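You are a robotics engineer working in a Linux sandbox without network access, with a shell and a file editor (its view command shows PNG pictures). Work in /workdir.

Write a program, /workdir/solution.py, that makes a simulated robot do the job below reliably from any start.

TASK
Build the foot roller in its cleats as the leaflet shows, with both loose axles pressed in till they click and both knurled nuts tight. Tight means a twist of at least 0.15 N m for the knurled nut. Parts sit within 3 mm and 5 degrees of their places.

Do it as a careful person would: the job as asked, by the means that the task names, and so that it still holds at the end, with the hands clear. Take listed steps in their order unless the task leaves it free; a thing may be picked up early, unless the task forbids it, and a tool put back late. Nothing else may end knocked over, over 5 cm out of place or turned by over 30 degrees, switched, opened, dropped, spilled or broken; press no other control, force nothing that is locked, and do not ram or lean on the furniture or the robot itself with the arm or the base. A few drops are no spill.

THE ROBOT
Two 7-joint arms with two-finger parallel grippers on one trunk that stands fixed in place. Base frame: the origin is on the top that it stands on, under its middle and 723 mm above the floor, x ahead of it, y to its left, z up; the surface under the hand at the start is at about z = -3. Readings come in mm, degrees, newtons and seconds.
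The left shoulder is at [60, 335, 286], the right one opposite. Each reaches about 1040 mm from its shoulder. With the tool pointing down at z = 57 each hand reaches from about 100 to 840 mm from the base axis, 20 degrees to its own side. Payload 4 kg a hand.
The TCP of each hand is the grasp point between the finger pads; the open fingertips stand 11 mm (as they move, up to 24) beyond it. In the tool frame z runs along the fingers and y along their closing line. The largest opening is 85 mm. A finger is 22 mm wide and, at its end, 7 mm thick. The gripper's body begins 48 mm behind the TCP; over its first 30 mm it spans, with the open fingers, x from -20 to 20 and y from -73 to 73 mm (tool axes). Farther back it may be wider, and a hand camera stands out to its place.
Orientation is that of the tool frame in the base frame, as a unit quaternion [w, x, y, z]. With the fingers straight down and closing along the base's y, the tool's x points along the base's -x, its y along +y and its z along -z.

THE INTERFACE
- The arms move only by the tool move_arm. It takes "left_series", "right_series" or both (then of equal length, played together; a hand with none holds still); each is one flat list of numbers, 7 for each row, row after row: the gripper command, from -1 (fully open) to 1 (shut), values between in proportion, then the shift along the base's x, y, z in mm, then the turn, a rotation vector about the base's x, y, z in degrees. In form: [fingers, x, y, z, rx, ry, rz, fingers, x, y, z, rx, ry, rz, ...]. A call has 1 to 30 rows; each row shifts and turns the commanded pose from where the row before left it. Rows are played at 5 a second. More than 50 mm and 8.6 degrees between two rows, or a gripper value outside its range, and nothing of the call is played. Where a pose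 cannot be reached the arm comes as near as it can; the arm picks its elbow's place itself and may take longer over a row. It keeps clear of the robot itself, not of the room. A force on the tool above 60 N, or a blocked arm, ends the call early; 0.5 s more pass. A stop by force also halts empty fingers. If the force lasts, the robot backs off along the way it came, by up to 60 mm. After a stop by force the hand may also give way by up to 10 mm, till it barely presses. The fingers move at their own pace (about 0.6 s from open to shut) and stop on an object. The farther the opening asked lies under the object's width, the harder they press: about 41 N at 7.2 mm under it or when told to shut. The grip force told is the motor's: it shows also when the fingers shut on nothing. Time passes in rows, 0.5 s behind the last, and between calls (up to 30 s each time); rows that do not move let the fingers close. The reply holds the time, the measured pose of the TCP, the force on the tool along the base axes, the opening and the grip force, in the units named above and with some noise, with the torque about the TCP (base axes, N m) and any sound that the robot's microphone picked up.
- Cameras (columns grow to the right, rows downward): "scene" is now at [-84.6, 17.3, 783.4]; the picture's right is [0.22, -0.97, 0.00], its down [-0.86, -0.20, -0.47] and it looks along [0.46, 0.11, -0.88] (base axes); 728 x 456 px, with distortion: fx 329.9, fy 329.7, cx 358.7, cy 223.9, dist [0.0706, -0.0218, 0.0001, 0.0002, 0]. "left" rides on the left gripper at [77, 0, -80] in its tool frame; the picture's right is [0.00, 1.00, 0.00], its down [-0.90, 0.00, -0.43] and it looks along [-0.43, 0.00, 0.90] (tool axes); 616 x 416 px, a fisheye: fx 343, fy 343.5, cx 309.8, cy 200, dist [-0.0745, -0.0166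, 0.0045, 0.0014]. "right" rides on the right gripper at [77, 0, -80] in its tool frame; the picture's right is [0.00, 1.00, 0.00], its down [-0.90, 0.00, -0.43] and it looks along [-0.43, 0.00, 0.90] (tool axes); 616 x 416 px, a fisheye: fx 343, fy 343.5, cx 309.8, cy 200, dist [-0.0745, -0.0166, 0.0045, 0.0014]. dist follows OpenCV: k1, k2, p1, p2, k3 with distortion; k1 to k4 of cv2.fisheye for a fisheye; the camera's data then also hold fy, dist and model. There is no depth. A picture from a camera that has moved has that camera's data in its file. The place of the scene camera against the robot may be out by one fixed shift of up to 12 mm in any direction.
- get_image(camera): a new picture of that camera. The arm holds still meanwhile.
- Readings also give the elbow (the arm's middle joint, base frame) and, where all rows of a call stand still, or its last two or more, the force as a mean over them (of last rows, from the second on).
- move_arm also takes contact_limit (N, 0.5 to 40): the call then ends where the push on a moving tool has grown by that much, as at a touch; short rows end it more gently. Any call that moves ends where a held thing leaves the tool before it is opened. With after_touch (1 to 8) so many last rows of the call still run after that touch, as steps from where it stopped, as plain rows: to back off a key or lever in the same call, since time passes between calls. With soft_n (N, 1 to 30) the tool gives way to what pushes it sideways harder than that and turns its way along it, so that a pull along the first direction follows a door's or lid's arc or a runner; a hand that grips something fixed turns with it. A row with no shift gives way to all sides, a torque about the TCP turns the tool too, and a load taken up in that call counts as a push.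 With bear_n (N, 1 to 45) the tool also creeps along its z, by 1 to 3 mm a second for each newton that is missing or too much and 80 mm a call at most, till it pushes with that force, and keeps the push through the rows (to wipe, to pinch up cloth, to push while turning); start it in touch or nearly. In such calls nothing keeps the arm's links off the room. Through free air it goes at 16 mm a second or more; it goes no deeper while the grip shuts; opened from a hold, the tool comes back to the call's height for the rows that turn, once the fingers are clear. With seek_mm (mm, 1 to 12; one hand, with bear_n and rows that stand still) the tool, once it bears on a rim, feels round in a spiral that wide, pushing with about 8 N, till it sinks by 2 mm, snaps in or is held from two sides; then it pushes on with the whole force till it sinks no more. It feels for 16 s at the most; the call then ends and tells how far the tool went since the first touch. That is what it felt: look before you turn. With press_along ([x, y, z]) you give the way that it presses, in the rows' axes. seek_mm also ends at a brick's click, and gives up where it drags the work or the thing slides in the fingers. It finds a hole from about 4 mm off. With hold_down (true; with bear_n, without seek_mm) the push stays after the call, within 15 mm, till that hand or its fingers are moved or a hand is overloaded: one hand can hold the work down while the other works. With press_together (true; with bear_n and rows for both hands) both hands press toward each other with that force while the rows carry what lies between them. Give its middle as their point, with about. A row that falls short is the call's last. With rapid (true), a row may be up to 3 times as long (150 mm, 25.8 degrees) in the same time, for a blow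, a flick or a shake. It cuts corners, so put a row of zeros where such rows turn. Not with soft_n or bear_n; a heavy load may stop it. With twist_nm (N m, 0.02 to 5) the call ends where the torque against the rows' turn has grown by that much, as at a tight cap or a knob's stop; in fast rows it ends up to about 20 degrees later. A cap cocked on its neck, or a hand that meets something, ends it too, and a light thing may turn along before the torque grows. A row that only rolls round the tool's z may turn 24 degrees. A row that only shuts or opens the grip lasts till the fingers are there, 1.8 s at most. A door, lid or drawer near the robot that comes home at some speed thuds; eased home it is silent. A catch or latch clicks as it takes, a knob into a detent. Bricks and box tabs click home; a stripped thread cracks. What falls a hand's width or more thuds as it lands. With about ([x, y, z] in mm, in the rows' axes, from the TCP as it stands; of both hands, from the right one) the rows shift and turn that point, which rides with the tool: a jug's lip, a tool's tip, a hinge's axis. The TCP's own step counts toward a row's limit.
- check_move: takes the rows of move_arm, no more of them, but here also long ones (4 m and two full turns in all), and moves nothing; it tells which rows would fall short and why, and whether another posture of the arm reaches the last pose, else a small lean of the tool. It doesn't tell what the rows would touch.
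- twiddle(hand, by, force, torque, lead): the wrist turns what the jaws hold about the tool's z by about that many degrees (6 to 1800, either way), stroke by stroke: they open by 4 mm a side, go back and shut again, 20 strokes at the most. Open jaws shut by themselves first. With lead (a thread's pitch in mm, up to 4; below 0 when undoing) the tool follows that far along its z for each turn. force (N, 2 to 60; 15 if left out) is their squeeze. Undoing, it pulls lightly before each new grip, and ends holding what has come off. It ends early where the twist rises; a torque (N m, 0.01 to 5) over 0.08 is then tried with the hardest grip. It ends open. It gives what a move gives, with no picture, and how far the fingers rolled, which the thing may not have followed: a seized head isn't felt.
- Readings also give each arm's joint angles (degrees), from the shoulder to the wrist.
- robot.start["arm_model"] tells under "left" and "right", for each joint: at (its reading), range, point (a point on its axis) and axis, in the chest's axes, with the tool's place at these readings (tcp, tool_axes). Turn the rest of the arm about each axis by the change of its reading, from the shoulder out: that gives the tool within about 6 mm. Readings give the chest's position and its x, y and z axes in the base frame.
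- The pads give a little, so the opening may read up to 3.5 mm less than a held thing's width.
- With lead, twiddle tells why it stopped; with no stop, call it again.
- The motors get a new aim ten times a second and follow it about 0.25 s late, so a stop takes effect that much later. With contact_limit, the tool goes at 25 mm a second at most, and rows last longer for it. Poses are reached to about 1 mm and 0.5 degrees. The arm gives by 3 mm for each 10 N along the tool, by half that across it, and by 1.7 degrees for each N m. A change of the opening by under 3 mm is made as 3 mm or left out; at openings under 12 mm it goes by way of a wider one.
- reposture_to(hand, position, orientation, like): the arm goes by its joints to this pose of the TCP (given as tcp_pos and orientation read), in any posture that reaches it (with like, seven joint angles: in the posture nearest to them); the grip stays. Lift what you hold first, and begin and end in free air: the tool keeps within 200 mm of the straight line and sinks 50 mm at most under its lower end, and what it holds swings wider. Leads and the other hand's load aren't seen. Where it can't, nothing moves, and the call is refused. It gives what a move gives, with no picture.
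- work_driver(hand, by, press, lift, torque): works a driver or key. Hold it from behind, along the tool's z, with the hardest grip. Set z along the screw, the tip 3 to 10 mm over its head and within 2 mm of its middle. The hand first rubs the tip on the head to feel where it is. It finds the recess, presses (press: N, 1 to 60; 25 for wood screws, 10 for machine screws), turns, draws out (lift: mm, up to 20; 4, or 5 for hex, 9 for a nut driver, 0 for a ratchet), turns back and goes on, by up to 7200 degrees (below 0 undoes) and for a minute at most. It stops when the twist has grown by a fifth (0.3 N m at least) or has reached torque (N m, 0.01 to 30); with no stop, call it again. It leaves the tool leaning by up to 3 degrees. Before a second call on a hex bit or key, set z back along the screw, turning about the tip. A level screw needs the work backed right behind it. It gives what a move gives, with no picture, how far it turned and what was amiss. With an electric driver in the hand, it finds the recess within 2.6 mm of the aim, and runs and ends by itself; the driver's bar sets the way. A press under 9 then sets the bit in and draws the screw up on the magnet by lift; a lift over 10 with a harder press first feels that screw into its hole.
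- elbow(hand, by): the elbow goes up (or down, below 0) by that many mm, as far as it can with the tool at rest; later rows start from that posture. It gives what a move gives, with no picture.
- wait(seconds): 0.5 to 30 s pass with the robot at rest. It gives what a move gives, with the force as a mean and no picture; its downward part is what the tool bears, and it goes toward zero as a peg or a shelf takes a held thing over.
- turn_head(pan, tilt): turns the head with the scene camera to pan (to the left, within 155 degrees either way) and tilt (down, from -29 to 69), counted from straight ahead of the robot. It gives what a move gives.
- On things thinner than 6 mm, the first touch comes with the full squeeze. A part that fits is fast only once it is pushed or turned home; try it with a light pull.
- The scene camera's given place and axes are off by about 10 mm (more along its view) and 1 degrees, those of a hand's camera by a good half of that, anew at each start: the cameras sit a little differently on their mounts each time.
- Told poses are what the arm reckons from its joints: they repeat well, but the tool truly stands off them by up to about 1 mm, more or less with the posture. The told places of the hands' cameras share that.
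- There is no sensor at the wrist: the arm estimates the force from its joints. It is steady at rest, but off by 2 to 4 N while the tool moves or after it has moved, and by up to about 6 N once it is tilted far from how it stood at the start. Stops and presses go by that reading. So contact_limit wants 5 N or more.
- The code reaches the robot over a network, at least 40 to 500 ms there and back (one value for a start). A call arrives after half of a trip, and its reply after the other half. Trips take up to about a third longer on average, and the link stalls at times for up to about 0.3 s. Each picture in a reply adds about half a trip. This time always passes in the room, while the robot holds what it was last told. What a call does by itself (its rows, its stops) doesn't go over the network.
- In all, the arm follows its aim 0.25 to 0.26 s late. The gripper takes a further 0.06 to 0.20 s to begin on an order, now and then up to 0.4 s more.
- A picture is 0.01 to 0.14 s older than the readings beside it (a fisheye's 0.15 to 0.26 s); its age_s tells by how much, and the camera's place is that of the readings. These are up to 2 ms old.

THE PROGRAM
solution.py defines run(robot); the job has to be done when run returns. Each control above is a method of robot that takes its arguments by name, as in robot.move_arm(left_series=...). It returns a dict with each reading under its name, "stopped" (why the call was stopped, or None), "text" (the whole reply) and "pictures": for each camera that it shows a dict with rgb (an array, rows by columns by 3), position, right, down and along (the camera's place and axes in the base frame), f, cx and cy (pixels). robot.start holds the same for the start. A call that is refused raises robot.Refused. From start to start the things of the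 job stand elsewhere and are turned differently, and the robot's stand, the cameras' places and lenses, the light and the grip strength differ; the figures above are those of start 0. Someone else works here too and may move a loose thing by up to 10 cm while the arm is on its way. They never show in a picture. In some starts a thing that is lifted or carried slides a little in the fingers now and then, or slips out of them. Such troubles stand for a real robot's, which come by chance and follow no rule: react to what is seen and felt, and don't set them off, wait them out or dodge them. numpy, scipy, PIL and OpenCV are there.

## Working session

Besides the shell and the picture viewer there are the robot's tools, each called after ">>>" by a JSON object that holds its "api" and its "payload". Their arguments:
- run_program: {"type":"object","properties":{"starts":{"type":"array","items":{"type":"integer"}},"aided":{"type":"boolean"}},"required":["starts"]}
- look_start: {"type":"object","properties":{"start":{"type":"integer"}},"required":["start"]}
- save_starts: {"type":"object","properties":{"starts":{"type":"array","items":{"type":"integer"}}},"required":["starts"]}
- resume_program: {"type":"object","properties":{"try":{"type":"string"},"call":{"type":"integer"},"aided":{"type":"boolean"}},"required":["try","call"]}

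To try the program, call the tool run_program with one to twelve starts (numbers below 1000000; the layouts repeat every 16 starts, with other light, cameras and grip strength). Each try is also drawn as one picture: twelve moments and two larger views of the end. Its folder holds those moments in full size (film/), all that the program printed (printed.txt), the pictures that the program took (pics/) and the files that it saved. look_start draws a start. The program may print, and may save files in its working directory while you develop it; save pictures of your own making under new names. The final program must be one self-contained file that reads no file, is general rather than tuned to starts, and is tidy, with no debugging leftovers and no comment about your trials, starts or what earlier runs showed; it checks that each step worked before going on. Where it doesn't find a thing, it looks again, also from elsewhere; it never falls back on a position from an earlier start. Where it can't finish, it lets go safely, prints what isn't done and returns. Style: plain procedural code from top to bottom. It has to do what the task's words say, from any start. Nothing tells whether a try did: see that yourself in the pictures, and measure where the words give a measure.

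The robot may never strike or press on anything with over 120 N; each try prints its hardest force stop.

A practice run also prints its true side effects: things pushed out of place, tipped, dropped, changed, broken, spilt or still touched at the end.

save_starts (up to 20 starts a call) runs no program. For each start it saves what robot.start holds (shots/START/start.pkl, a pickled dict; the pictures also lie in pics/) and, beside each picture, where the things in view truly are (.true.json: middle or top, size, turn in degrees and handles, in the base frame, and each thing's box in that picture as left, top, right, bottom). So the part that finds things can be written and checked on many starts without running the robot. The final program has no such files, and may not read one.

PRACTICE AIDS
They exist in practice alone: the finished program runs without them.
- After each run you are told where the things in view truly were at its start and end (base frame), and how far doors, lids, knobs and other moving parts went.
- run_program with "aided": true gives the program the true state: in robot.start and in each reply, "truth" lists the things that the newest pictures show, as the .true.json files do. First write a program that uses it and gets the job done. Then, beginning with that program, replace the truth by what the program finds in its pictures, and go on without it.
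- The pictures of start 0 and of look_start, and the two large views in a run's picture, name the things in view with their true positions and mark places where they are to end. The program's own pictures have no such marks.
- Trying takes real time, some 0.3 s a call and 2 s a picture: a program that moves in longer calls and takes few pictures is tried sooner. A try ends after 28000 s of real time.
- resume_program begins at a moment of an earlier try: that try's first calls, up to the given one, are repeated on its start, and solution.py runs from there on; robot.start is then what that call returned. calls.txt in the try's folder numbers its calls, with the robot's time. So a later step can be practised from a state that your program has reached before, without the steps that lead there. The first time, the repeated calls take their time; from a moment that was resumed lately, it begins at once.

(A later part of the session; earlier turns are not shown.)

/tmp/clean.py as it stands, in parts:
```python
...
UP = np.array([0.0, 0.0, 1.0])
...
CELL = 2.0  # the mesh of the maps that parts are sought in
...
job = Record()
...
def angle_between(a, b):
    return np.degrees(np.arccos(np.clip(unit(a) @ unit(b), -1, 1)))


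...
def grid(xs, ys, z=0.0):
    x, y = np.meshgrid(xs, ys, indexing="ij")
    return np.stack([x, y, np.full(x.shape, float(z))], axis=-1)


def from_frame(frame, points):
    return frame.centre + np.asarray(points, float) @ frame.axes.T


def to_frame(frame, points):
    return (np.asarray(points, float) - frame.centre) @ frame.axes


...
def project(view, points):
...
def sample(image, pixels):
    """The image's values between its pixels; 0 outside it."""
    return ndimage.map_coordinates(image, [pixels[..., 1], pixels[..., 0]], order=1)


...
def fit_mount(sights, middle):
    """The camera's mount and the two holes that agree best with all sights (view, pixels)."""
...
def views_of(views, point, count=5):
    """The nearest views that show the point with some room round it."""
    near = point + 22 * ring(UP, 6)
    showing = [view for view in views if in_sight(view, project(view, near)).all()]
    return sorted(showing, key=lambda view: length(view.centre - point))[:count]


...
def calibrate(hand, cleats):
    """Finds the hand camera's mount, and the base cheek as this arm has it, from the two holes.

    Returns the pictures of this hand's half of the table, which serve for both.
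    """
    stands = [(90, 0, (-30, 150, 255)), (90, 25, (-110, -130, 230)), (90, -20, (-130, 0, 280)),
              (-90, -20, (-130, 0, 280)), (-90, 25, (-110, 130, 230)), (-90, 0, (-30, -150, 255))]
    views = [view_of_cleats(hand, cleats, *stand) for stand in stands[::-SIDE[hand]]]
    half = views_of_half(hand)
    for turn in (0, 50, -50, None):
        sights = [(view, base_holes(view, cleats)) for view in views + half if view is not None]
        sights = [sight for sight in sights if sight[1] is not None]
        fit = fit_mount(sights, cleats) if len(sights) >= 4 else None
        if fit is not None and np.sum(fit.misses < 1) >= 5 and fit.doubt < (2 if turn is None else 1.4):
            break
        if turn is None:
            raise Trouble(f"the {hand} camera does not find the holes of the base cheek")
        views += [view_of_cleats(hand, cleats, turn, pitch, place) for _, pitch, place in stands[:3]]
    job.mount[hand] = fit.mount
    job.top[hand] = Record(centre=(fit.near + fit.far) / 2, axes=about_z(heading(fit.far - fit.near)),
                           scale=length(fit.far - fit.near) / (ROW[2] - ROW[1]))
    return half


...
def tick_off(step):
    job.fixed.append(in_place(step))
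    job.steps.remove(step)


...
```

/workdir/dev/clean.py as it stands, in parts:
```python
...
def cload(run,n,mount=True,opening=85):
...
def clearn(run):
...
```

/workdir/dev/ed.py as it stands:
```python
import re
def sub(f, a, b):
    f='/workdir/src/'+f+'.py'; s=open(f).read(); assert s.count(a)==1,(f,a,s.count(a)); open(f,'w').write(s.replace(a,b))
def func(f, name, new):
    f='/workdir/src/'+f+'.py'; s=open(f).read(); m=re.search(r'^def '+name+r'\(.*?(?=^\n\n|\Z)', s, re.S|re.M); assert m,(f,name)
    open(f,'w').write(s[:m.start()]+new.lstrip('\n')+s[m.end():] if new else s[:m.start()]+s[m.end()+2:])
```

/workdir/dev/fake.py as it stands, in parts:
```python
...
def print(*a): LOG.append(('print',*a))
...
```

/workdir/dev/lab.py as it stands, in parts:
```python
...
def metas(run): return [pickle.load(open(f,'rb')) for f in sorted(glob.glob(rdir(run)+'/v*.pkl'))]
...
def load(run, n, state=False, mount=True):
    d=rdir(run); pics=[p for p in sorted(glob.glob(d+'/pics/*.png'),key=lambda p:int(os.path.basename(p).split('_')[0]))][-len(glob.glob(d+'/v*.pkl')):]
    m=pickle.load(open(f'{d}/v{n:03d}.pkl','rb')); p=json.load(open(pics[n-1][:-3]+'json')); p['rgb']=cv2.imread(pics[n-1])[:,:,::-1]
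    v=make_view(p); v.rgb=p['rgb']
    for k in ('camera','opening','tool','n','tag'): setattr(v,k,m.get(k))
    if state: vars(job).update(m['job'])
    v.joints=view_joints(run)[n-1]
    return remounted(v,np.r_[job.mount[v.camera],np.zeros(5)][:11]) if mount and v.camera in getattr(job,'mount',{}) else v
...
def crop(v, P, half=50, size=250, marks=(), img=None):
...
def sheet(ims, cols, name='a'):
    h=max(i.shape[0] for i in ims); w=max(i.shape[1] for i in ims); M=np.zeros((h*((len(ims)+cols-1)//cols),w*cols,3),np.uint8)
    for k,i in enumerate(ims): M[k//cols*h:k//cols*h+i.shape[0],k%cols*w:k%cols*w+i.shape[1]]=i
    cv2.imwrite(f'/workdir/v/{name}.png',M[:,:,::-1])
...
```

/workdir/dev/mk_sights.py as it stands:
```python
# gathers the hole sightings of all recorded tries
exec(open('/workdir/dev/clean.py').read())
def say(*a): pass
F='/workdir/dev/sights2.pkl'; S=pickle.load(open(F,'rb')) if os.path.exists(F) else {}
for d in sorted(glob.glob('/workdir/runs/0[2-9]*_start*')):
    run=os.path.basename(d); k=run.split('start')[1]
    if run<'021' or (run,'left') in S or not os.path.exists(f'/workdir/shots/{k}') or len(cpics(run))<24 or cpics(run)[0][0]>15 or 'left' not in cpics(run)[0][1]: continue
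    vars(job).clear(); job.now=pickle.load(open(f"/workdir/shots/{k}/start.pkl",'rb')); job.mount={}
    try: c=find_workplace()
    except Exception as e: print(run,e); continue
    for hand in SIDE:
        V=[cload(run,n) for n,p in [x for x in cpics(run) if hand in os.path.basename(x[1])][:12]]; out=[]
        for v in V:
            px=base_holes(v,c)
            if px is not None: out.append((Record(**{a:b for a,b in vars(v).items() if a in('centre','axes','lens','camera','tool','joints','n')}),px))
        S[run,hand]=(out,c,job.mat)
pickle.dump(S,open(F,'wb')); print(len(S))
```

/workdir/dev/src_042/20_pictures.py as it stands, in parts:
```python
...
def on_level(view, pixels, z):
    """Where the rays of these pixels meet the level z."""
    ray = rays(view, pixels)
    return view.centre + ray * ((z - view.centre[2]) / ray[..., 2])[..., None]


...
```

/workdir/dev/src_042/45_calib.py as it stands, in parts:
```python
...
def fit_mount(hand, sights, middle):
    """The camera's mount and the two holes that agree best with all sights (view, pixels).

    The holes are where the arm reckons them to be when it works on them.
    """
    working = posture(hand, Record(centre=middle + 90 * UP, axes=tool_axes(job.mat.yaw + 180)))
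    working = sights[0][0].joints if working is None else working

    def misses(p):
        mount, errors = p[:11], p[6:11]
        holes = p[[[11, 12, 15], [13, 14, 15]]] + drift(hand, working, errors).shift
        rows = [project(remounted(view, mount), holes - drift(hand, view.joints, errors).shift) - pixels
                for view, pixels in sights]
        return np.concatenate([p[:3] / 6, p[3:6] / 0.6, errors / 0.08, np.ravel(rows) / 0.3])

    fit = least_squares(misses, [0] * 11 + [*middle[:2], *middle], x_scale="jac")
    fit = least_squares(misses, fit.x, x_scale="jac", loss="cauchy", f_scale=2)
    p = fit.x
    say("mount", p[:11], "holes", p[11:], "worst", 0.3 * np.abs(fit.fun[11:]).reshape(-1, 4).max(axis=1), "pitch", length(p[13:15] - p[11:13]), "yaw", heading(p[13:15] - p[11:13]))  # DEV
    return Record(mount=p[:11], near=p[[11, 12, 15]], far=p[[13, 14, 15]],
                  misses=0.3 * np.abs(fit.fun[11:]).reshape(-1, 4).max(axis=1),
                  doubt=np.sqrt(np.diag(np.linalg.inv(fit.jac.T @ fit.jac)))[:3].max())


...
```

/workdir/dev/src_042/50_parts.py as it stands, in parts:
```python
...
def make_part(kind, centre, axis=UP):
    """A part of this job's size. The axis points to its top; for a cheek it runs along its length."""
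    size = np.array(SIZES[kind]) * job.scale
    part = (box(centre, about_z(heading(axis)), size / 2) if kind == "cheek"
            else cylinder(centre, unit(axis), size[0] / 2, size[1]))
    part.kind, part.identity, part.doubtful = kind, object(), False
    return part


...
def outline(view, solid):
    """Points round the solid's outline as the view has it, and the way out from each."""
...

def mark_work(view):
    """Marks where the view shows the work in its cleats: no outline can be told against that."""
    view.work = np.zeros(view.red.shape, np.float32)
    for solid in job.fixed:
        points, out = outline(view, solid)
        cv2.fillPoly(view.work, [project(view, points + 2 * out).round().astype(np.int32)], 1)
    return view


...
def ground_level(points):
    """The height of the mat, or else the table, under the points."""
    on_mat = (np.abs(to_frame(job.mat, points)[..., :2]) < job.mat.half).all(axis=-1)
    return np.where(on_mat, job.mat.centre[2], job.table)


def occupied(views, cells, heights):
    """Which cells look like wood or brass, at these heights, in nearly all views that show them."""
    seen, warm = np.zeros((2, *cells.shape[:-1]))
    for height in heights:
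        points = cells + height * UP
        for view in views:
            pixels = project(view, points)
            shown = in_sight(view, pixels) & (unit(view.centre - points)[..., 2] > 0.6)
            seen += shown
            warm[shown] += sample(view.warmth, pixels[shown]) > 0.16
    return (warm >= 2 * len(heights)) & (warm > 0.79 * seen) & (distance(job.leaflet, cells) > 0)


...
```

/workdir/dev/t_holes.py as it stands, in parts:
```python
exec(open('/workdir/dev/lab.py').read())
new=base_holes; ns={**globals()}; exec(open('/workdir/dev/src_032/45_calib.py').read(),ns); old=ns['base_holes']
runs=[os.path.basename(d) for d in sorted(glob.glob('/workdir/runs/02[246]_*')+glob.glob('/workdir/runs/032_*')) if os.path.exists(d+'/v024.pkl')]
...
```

```bash
cd /workdir && time python3 dev/mk_sights.py && cat > /tmp/e.py <<'E'
exec(open('/workdir/dev/ed.py').read())
sub('45_calib','''    fit = least_squares(misses, fit.x, x_scale="jac", loss="cauchy", f_scale=2)
''','')
sub('45_calib','''    return Record(mount=p[:11], near=p[[11, 12, 15]], far=p[[13, 14, 15]],
                  misses=0.3 * np.abs(fit.fun[11:]).reshape(-1, 4).max(axis=1),
                  doubt=np.sqrt(np.diag(np.linalg.inv(fit.jac.T @ fit.jac)))[:3].max())
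''','''    return Record(mount=p[:11], near=p[[11, 12, 15]], far=p[[13, 14, 15]],
                  miss=0.3 * np.abs(fit.fun[11:]).max(), cost=fit.cost,
                  doubt=np.sqrt(np.diag(np.linalg.inv(fit.jac.T @ fit.jac)))[:3].max())
''')
E
python3 /tmp/e.py; cat > /tmp/a.py <<'E'
exec(open('/workdir/dev/clean.py').read())
def say(*a): pass
S=pickle.load(open('/workdir/dev/sights2.pkl','rb')); R=[]
for (run,hand),(s,c,job.mat) in S.items():
    if len(s)<5: print(run,hand,len(s)); continue
    t=time.time(); f=fit_mount(hand,s,c); R.append((f.miss,f.cost,f.doubt,len(s),time.time()-t,max(angle_between(v.centre-c,UP) for v,_ in s),run,hand))
R.sort()
for r in R[::15]+R[-14:]: print(np.array(r[:6]),*r[6:])
print(np.percentile([r[1] for r in R],[50,90,95,98]))
E
python3 /tmp/a.py
```

```text
130
[ 0.1   1.79  1.17  8.    0.17 52.61] 026_start39 right
[ 0.17  2.43  0.94  9.    0.18 52.5 ] 021_start13 right
[ 0.19  2.25  1.07  8.    0.17 38.14] 035_start79 right
[ 0.21  3.97  0.93  9.    0.18 52.63] 021_start18 right
[ 0.23  4.17  0.98  9.    0.18 45.83] 024_start29 left
[ 0.25  6.38  0.89 10.    0.2  46.21] 021_start8 left
[ 0.28  6.48  1.02  9.    0.19 52.48] 035_start74 right
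[ 0.3   2.84  1.07  9.    0.22 46.43] 026_start38 left
[ 0.42  5.91  1.02  9.    0.18 46.4 ] 021_start20 left
[ 0.35  5.84  0.93 10.    0.21 46.17] 035_start79 left
[ 0.36  8.06  0.87 10.    0.2  46.27] 032_start47 left
[ 0.4   6.26  0.88 10.    0.21 46.07] 022_start33 left
[ 0.4   4.89  0.87 10.    0.2  46.34] 035_start74 left
[ 0.42  5.91  1.02  9.    0.18 46.4 ] 021_start20 left
[ 0.44  6.8   0.89 10.    0.2  46.21] 021_start17 left
[ 0.46  5.23  0.97  9.    0.18 45.89] 022_start29 left
[ 0.48  4.43  0.94 10.    0.21 46.  ] 044_start84 left
[ 0.53  9.71  0.79 10.    0.21 46.05] 032_start46 left
[ 0.65  7.88  0.99  9.    0.19 46.27] 021_start19 left
[ 0.66  8.51  0.93  9.    0.19 46.16] 035_start71 left
[ 1.3  21.92  1.19 10.    0.21 46.04] 044_start91 left
[  1.35 114.06   0.84   9.     0.22  52.73] 044_start90 right
[ 1.38 25.14  0.85 10.    0.21 46.06] 044_start89 left
[ 3.98  7.9   9.66 17.95]
real	0m41.897s
user	0m36.813s
sys	0m1.098s
```

```bash
cd /workdir && cat > /tmp/e.py <<'E'
exec(open('/workdir/dev/ed.py').read())
sub('45_calib','''    return Record(mount=p[:11], near=p[[11, 12, 15]], far=p[[13, 14, 15]],
                  miss=0.3 * np.abs(fit.fun[11:]).max(), cost=fit.cost,
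                  doubt=np.sqrt(np.diag(np.linalg.inv(fit.jac.T @ fit.jac)))[:3].max())
''','''    return Record(mount=p[:11], near=p[[11, 12, 15]], far=p[[13, 14, 15]], cost=fit.cost,
                  doubt=np.sqrt(np.diag(np.linalg.inv(fit.jac.T @ fit.jac)))[:3].max())


def sound_fit(hand, sights, middle):
    """The mount fitted without any sight that is at odds with the rest; None unless five of them agree."""
    while len(sights) >= 5:
        fit = fit_mount(hand, sights, middle)
        rests = [sights[:i] + sights[i + 1:] for i in range(len(sights))]
        costs = [fit_mount(hand, rest, middle).cost for rest in rests]
        say("mount", fit.mount, fit.near, fit.far, "cost", fit.cost, min(costs), "doubt", fit.doubt, [s[0].n for s in sights])  # DEV
        if fit.cost < min(costs) + 5:
            return fit
        sights = rests[np.argmin(costs)]
    return None
''')
s=open('/workdir/src/45_calib.py').read(); s=re.sub(r'    say\("mount", p\[:11\].*\n','',s); open('/workdir/src/45_calib.py','w').write(s)
sub('55_survey','''        sights = [sight for sight in sights if sight[1] is not None]
        fit = fit_mount(hand, sights, cleats) if len(sights) >= 4 else None
        if fit is not None: say("   doubt", fit.doubt, [s[0].n for s in sights])  # DEV
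        if fit is not None and np.sum(fit.misses < 1) >= 5 and fit.doubt < (2.3 if turn is None else 1.6):
''','''        fit = sound_fit(hand, [sight for sight in sights if sight[1] is not None], cleats)
        if fit is not None and fit.doubt < (2.3 if turn is None else 1.6):
''')
E
python3 /tmp/e.py; cat > dev/t_sound.py <<'E'
exec(open('/workdir/dev/clean.py').read())
L=[]
def say(*a): L.append(a)
S=pickle.load(open('/workdir/dev/sights2.pkl','rb')); F={}; G=[]
for (run,hand),(s,c,job.mat) in S.items():
    if run<sys.argv[1]: continue
    L.clear(); F[run,hand]=f=sound_fit(hand,s,c); G.append(L[-1][5]-L[-1][6])
    if len(L)>1 or f is None:
        for l in L: print(run,hand,*l)
D=np.array([np.r_[F[r,'left'].near-F[r,'right'].near,F[r,'left'].far-F[r,'right'].far] for r,h in F if h=='left']); print(D.std(0),np.abs(D).max(0),np.percentile(G,[50,90,100]))
E
python3 dev/t_sound.py 0
```

```text
044_start89 left mount [ 2.36  4.91  4.89 -0.04  0.28  0.08  0.02  0.03  0.01  0.06 -0.01] [322.81 106.07  21.01] [372.46  94.9   21.01] cost 25.13774730253767 3.0776397199363967 doubt 0.8460237071638229 [6, 10, 15, 21, 26, 30, 34, 37, 41, 51]
044_start89 left mount [ 2.34  3.83  5.03 -0.21  0.29  0.06 -0.01  0.01 -0.01  0.06  0.01] [322.74 106.03  20.49] [372.61  95.03  20.49] cost 3.0776397199363967 2.1685537420117313 doubt 1.1054391891448312 [6, 10, 15, 21, 26, 30, 37, 41, 51]
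044_start90 right mount [ 7.9   3.04  4.87  0.07 -1.03  0.11  0.3  -0.15  0.2   0.17  0.52] [322.21  65.8   37.08] [371.42  54.57  37.08] cost 114.05830026090504 3.684891143959777 doubt 0.8396482395483547 [64, 68, 73, 79, 84, 87, 95, 98, 109]
044_start90 right mount [ 2.8  -2.25 11.74 -0.24 -0.04  0.39 -0.   -0.04  0.01 -0.04  0.01] [322.84  68.2   27.61] [372.4   56.83  27.61] cost 3.684891143959777 2.9258543101466756 doubt 0.9297561306273856 [64, 68, 73, 79, 84, 87, 95, 98]
044_start91 left mount [ 1.08  2.32 -9.1   0.24  0.13 -0.08  0.01  0.06  0.04  0.05 -0.08] [245.03 279.48  22.36] [295.31 287.13  22.36] cost 21.924989873167462 4.937408880471831 doubt 1.1925550094743744 [7, 11, 14, 20, 23, 27, 31, 34, 38, 48]
044_start91 left mount [ 1.48  1.71 -9.09  0.14  0.05 -0.08  0.01  0.05  0.03  0.04 -0.06] [244.89 279.58  22.06] [295.33 287.08  22.06] cost 4.937408880471831 2.840320948050442 doubt 1.4280182407486757 [7, 11, 14, 20, 23, 27, 34, 38, 48]
[0.51 0.43 0.77 0.52 0.44 0.77] [1.43 1.21 2.15 1.45 1.2  2.15] [1.22 2.32 4.52]
```

```bash
cd /workdir && cat > /tmp/a.py <<'E'
exec(open('/workdir/dev/clean.py').read())
_s=say
def say(*a): pass
run='044_start92'
q=clearn(run); print(q[:60])
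pickle.dump({k:v for k,v in vars(job).items() if k!='now'},open(f'/workdir/runs/{run}/first.pkl','wb'))
sheet([crop(cload(run,n),[320,220,39],70,280) for n in q[-12:]],6)
E
python3 /tmp/a.py
```

```text
[113, 129, 147, 162, 180, 193, 206, 219, 231, 238, 241, 244, 248, 260, 268, 272, 275, 278, 281, 284, 290, 293, 297, 300, 303, 306, 309, 313, 316, 319, 322, 325, 328, 334, 337, 341, 344, 347, 350, 354, 357, 360, 364, 367, 370, 373, 379, 382, 385, 388, 391, 395, 399, 402, 405, 408, 411, 414, 418, 424]
```

View /workdir/v/a.png

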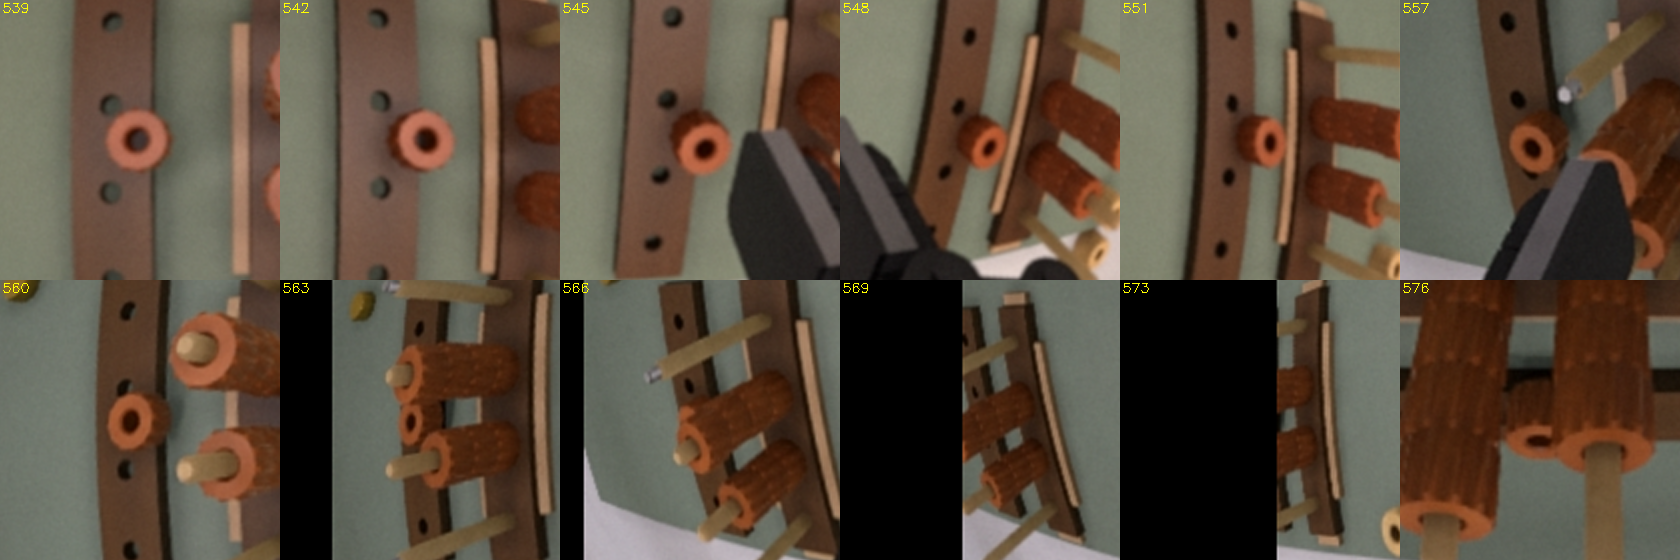

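```bash
cd /workdir && for r in 026_start38 026_start42; do grep -n "TROUBLE\|long axle\|seen axle\|MISCH" runs/$r/log.txt | cut -c1-170 | head -9; done; cat > /tmp/a.py <<'E'
exec(open('/workdir/dev/clean.py').read())
ims=[]
for run in ('026_start38','026_start42'):
    M=[m for m in metas(run) if 'survey' in m['tag']][-12:]; vars(job).clear(); V=[load(run,m['n'],state=True) for m in M]; print([v.n for v in V])
    ims+=[crop(v,job.base.centre,150,350) for v in views_of(V,job.base.centre,4)]
sheet(ims,4)
run='044_start93'
vars(job).update(pickle.load(open(f'/workdir/runs/{run}/first.pkl','rb')))
v=cload(run,152); 
for y in range(170,260,4):
    P=from_frame(job.mat,[[0,-job.mat.half[1]-y,-13.6]]); print(y,int(sample(v.green,project(v,P))[0]),end='; ')
E
python3 /tmp/a.py
```

```text
9:[146 c88 v24]    seen axle [454.08 -79.95  75.19] match 0.35 grow 0.05 hue  tilt 0.0 [ 0. -0.  1.] 
10:[146 c88 v24]    seen axle [ 443.88 -147.69   75.2 ] match 0.41 grow -0.01 hue  tilt 0.0 [ 0. -0.  1.] 
38:[204 c113 v26]    MISCHIEF ['drop', 0, 8]
39:[208 c116 v26] TROUBLE let fall for a test
58:[252 c155 v38] TROUBLE no axle is to be had
77:[303 c194 v50] TROUBLE no axle is to be had
96:[357 c233 v62] TROUBLE no axle is to be had
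115:[412 c273 v74] TROUBLE no axle is to be had
134:[464 c312 v86] TROUBLE no axle is to be had
9:[153 c85 v24]    seen axle [ 404.62 -298.28   77.35] match 0.44 grow -0.08 hue  tilt 0.0 [-0. -0.  1.] 
10:[153 c85 v24]    seen axle [ 421.21 -226.49   77.34] match 0.43 grow -0.08 hue  tilt 0.0 [ 0. -0.  1.] 
38:[220 c110 v26]    MISCHIEF ['drop', 0, 8]
39:[224 c113 v26] TROUBLE let fall for a test
58:[278 c152 v38] TROUBLE no axle is to be had
78:[340 c191 v50] TROUBLE no axle is to be had
97:[408 c230 v62] TROUBLE no axle is to be had
116:[475 c270 v74] TROUBLE no axle is to be had
137:[538 c309 v86] TROUBLE no axle is to be had
[99, 100, 101, 102, 103, 104, 105, 106, 107, 108, 109, 110]
[99, 100, 101, 102, 103, 104, 105, 106, 107, 108, 109, 110]
170 142; 174 139; 178 141; 182 142; 186 141; 190 141; 194 141; 198 141; 202 140; 206 138; 210 139; 214 139; 218 136; 222 130; 226 110; 230 103; 234 117; 238 132; 242 141; 246 148; 250 156; 254 164; 258 165; 
```

View /workdir/v/a.png

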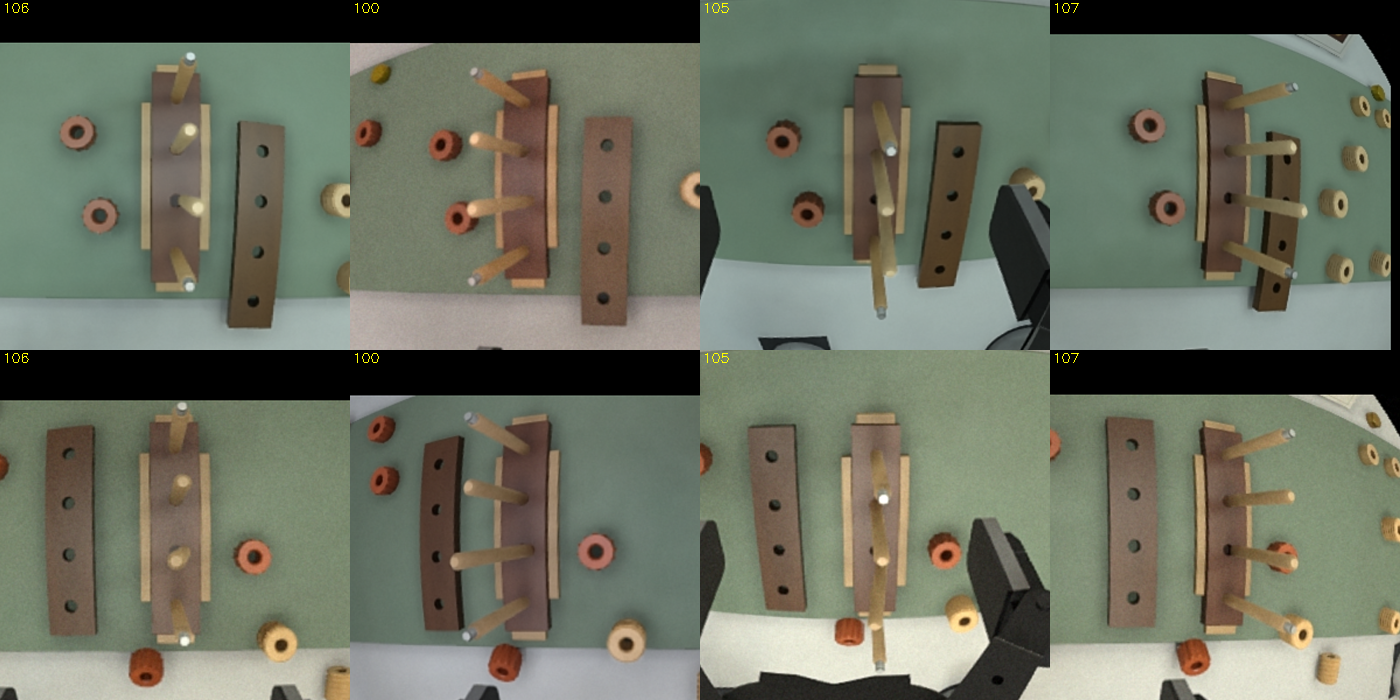

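```bash
cd /workdir && cat > /tmp/e.py <<'E'
exec(open('/workdir/dev/ed.py').read())
func('50_parts','mark_work','''
def silhouette(view, solids):
    """1 where the view shows one of the solids, or comes within 2 mm of it, and 0 elsewhere."""
    mask = np.zeros(view.red.shape, np.float32)
    for solid in solids:
        points, out = outline(view, solid)
        cv2.fillPoly(mask, [project(view, points + 2 * out).round().astype(np.int32)], 1)
    return mask


def mark_work(view, part=None):
    """Marks where the view shows the work, and what the part rests on: no outline can be told against that."""
    view.work = silhouette(view, job.fixed + ([] if part is None else part.rests_on))
    return view
''')
sub('50_parts','part.kind, part.identity, part.doubtful = kind, object(), False','part.kind, part.identity, part.doubtful, part.rests_on = kind, object(), False, []')
sub('50_parts','''            seen += shown
            warm[shown] += sample(view.warmth, pixels[shown]) > 0.16
''','''            warmth = sample(view.warmth, pixels[shown])
            seen[shown] += ~np.isnan(warmth)
            warm[shown] += warmth > 0.16
''')
open('/workdir/src/50_parts.py','a').write('''

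def unexplained(views):
    """Clouds of points that look like wood or brass where no known thing is in line, largest first."""
    known = job.fixed + job.sockets + job.parts
    blanked = [Record(**{**vars(view), "warmth": np.where(silhouette(view, known), np.nan, view.warmth)})
               for view in views]
    cells = from_frame(job.mat, grid(*[np.arange(-half, half, 2 * CELL) for half in job.mat.half + 100]))
    space = cells + np.arange(-8, 170, 2 * CELL)[:, None, None, None] * UP
    mask = np.array([occupied(blanked, layer, [0]) for layer in space]) & (space[..., 2] > ground_level(cells))
    labels = ndimage.label(ndimage.binary_dilation(mask, iterations=3))[0] * mask
    sizes = np.bincount(labels[mask], minlength=1)
    return [space[labels == label] for label in np.argsort(-sizes)[:3] if sizes[label] >= 8]
''')
E
python3 /tmp/e.py; cat > dev/cases.py <<'E'
exec(open('/workdir/dev/clean.py').read())
_say=say
def quiet(f,*a):
    global say
    say=lambda *a:None
    try: return f(*a)
    finally: say=_say
def case(name):
    vars(job).clear()
    if name in ('38','42'):
        run='026_start'+name; M=[m for m in metas(run) if 'survey' in m['tag']][-12:]; V=[load(run,m['n'],state=True) for m in M]
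    else:
        run='044_start'+name; vars(job).update(pickle.load(open(f'/workdir/runs/{run}/first.pkl','rb'))); job.now=pickle.load(open(f'/workdir/shots/{name}/start.pkl','rb'))
        for s in job.steps[:{'92':9,'93':1}[name]]: tick_off(s)
        V=[cload(run,n) for n in {'93':(136, 139, 142, 145, 149, 152, 159, 162, 165, 169, 172, 175),'92':(268, 272, 275, 278, 281, 284, 290, 293, 297, 300, 303, 306)}[name]]
    job.failed=[]; job.parts=quiet(find_parts,V,job.mat.centre,job.mat.half+200)
    return V
E
cat > /tmp/a.py <<'E'
exec(open('/workdir/dev/cases.py').read())
for c in ('38','42','92','93'):
    V=case(c); t=time.time(); C=unexplained(V); print(c,time.time()-t)
    for p in C: q=to_frame(job.base,p); print('  ',len(p),p.mean(0),q.min(0),q.max(0))
E
python3 /tmp/a.py
```

```text
38 2.163966178894043
   4241 [581.29  59.85  91.54] [ 200.1  -223.81    8.59] [276.1  148.19 160.59]
   130 [341.64 196.39 108.41] [-31.9   -7.81   8.59] [-19.9   32.19 136.59]
   64 [615.13 274.42  57.26] [224.1  104.19  16.59] [244.1  144.19  56.59]
42 2.007801055908203
   8160 [565.19 -70.33  90.09] [ 201.83 -241.3   -11.84] [281.83 142.7  160.16]
   231 [324.42  78.61  94.88] [-34.17 -25.3    8.16] [-22.17  34.7  140.16]
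92 1.9431798458099365
   6267 [555.89  88.79  96.95] [ 202.67 -220.77   -3.5 ] [274.67 159.23 160.5 ]
   154 [319.71 210.26  37.67] [-13.33  63.23  -3.5 ] [18.67 79.23 60.5 ]
   25 [531.87 202.45 100.94] [210.67  43.23  68.5 ] [218.67  91.23  96.5 ]
93 1.9419970512390137
   6239 [553.78 181.49  90.83] [ 202.12 -241.6    -7.78] [282.12 142.4  160.22]
   13 [516.44 207.07 178.39] [202.12 -61.6  152.22] [210.12 -49.6  160.22]
   11 [526.95 198.08 139.4 ] [210.12 -69.6  108.22] [218.12 -65.6  132.22]
```

```bash
cd /workdir && cat > /tmp/e.py <<'E'
exec(open('/workdir/dev/ed.py').read())
func('50_parts','unexplained','''
def blanked(view):
    """The view without the known things, and without the leaflet and the floor beyond the table."""
    ground = on_level(view, np.indices(view.red.shape[::-1]).T, job.table)
    beyond = np.abs(to_frame(job.mat, ground)[..., 0] + 60) > job.mat.half[0] + 100
    known = silhouette(view, job.fixed + job.sockets + job.parts) > 0
    return Record(**{**vars(view), "warmth": np.where(known | beyond, np.nan, view.warmth)})


def unexplained(views):
    """Clouds of points that look like wood or brass where no known thing is in line, largest first."""
    views = [blanked(view) for view in views]
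    cells = from_frame(job.mat, grid(*[np.arange(-half, half, 2 * CELL) for half in job.mat.half + 100]))
    space = cells + np.arange(-8, 170, 2 * CELL)[:, None, None, None] * UP
    mask = np.array([occupied(views, layer, [0]) for layer in space]) & (space[..., 2] > ground_level(cells))
    labels = ndimage.label(ndimage.binary_dilation(mask, iterations=3))[0] * mask
    sizes = np.bincount(labels[mask], minlength=1)
    return [space[labels == label] for label in np.argsort(-sizes)[:3] if sizes[label] >= 8]
''')
E
python3 /tmp/e.py; cat > /tmp/a.py <<'E'
exec(open('/workdir/dev/cases.py').read())
ims=[]
for c in ('38','42','92','93'):
    V=case(c); t=time.time(); C=unexplained(V); print(c,time.time()-t)
    for p in C: q=to_frame(job.base,p); print('  ',len(p),p.mean(0),q.min(0),q.max(0))
    if C: ims+=[crop(v,C[0].mean(0),90,250,[(C[0],(255,0,0))],img=v.rgb//(1+np.isnan(blanked(v).warmth))[...,None].astype(np.uint8)) for v in views_of(V,C[0].mean(0),6)]
sheet(ims,6)
E
python3 /tmp/a.py
```

```text
38 2.0695877075195312
   130 [341.64 196.39 108.41] [-31.9   -7.81   8.59] [-19.9   32.19 136.59]
42 2.185859441757202
   231 [324.42  78.61  94.88] [-34.17 -25.3    8.16] [-22.17  34.7  140.16]
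   31 [586.12 112.96  16.72] [217.83  86.7  -11.84] [221.83 118.7   24.16]
   29 [556.32 -19.42  13.99] [221.83 -49.3  -11.84] [221.83  -9.3    8.16]
92 1.999159812927246
   154 [319.71 210.26  37.67] [-13.33  63.23  -3.5 ] [18.67 79.23 60.5 ]
93 2.1683707237243652
```

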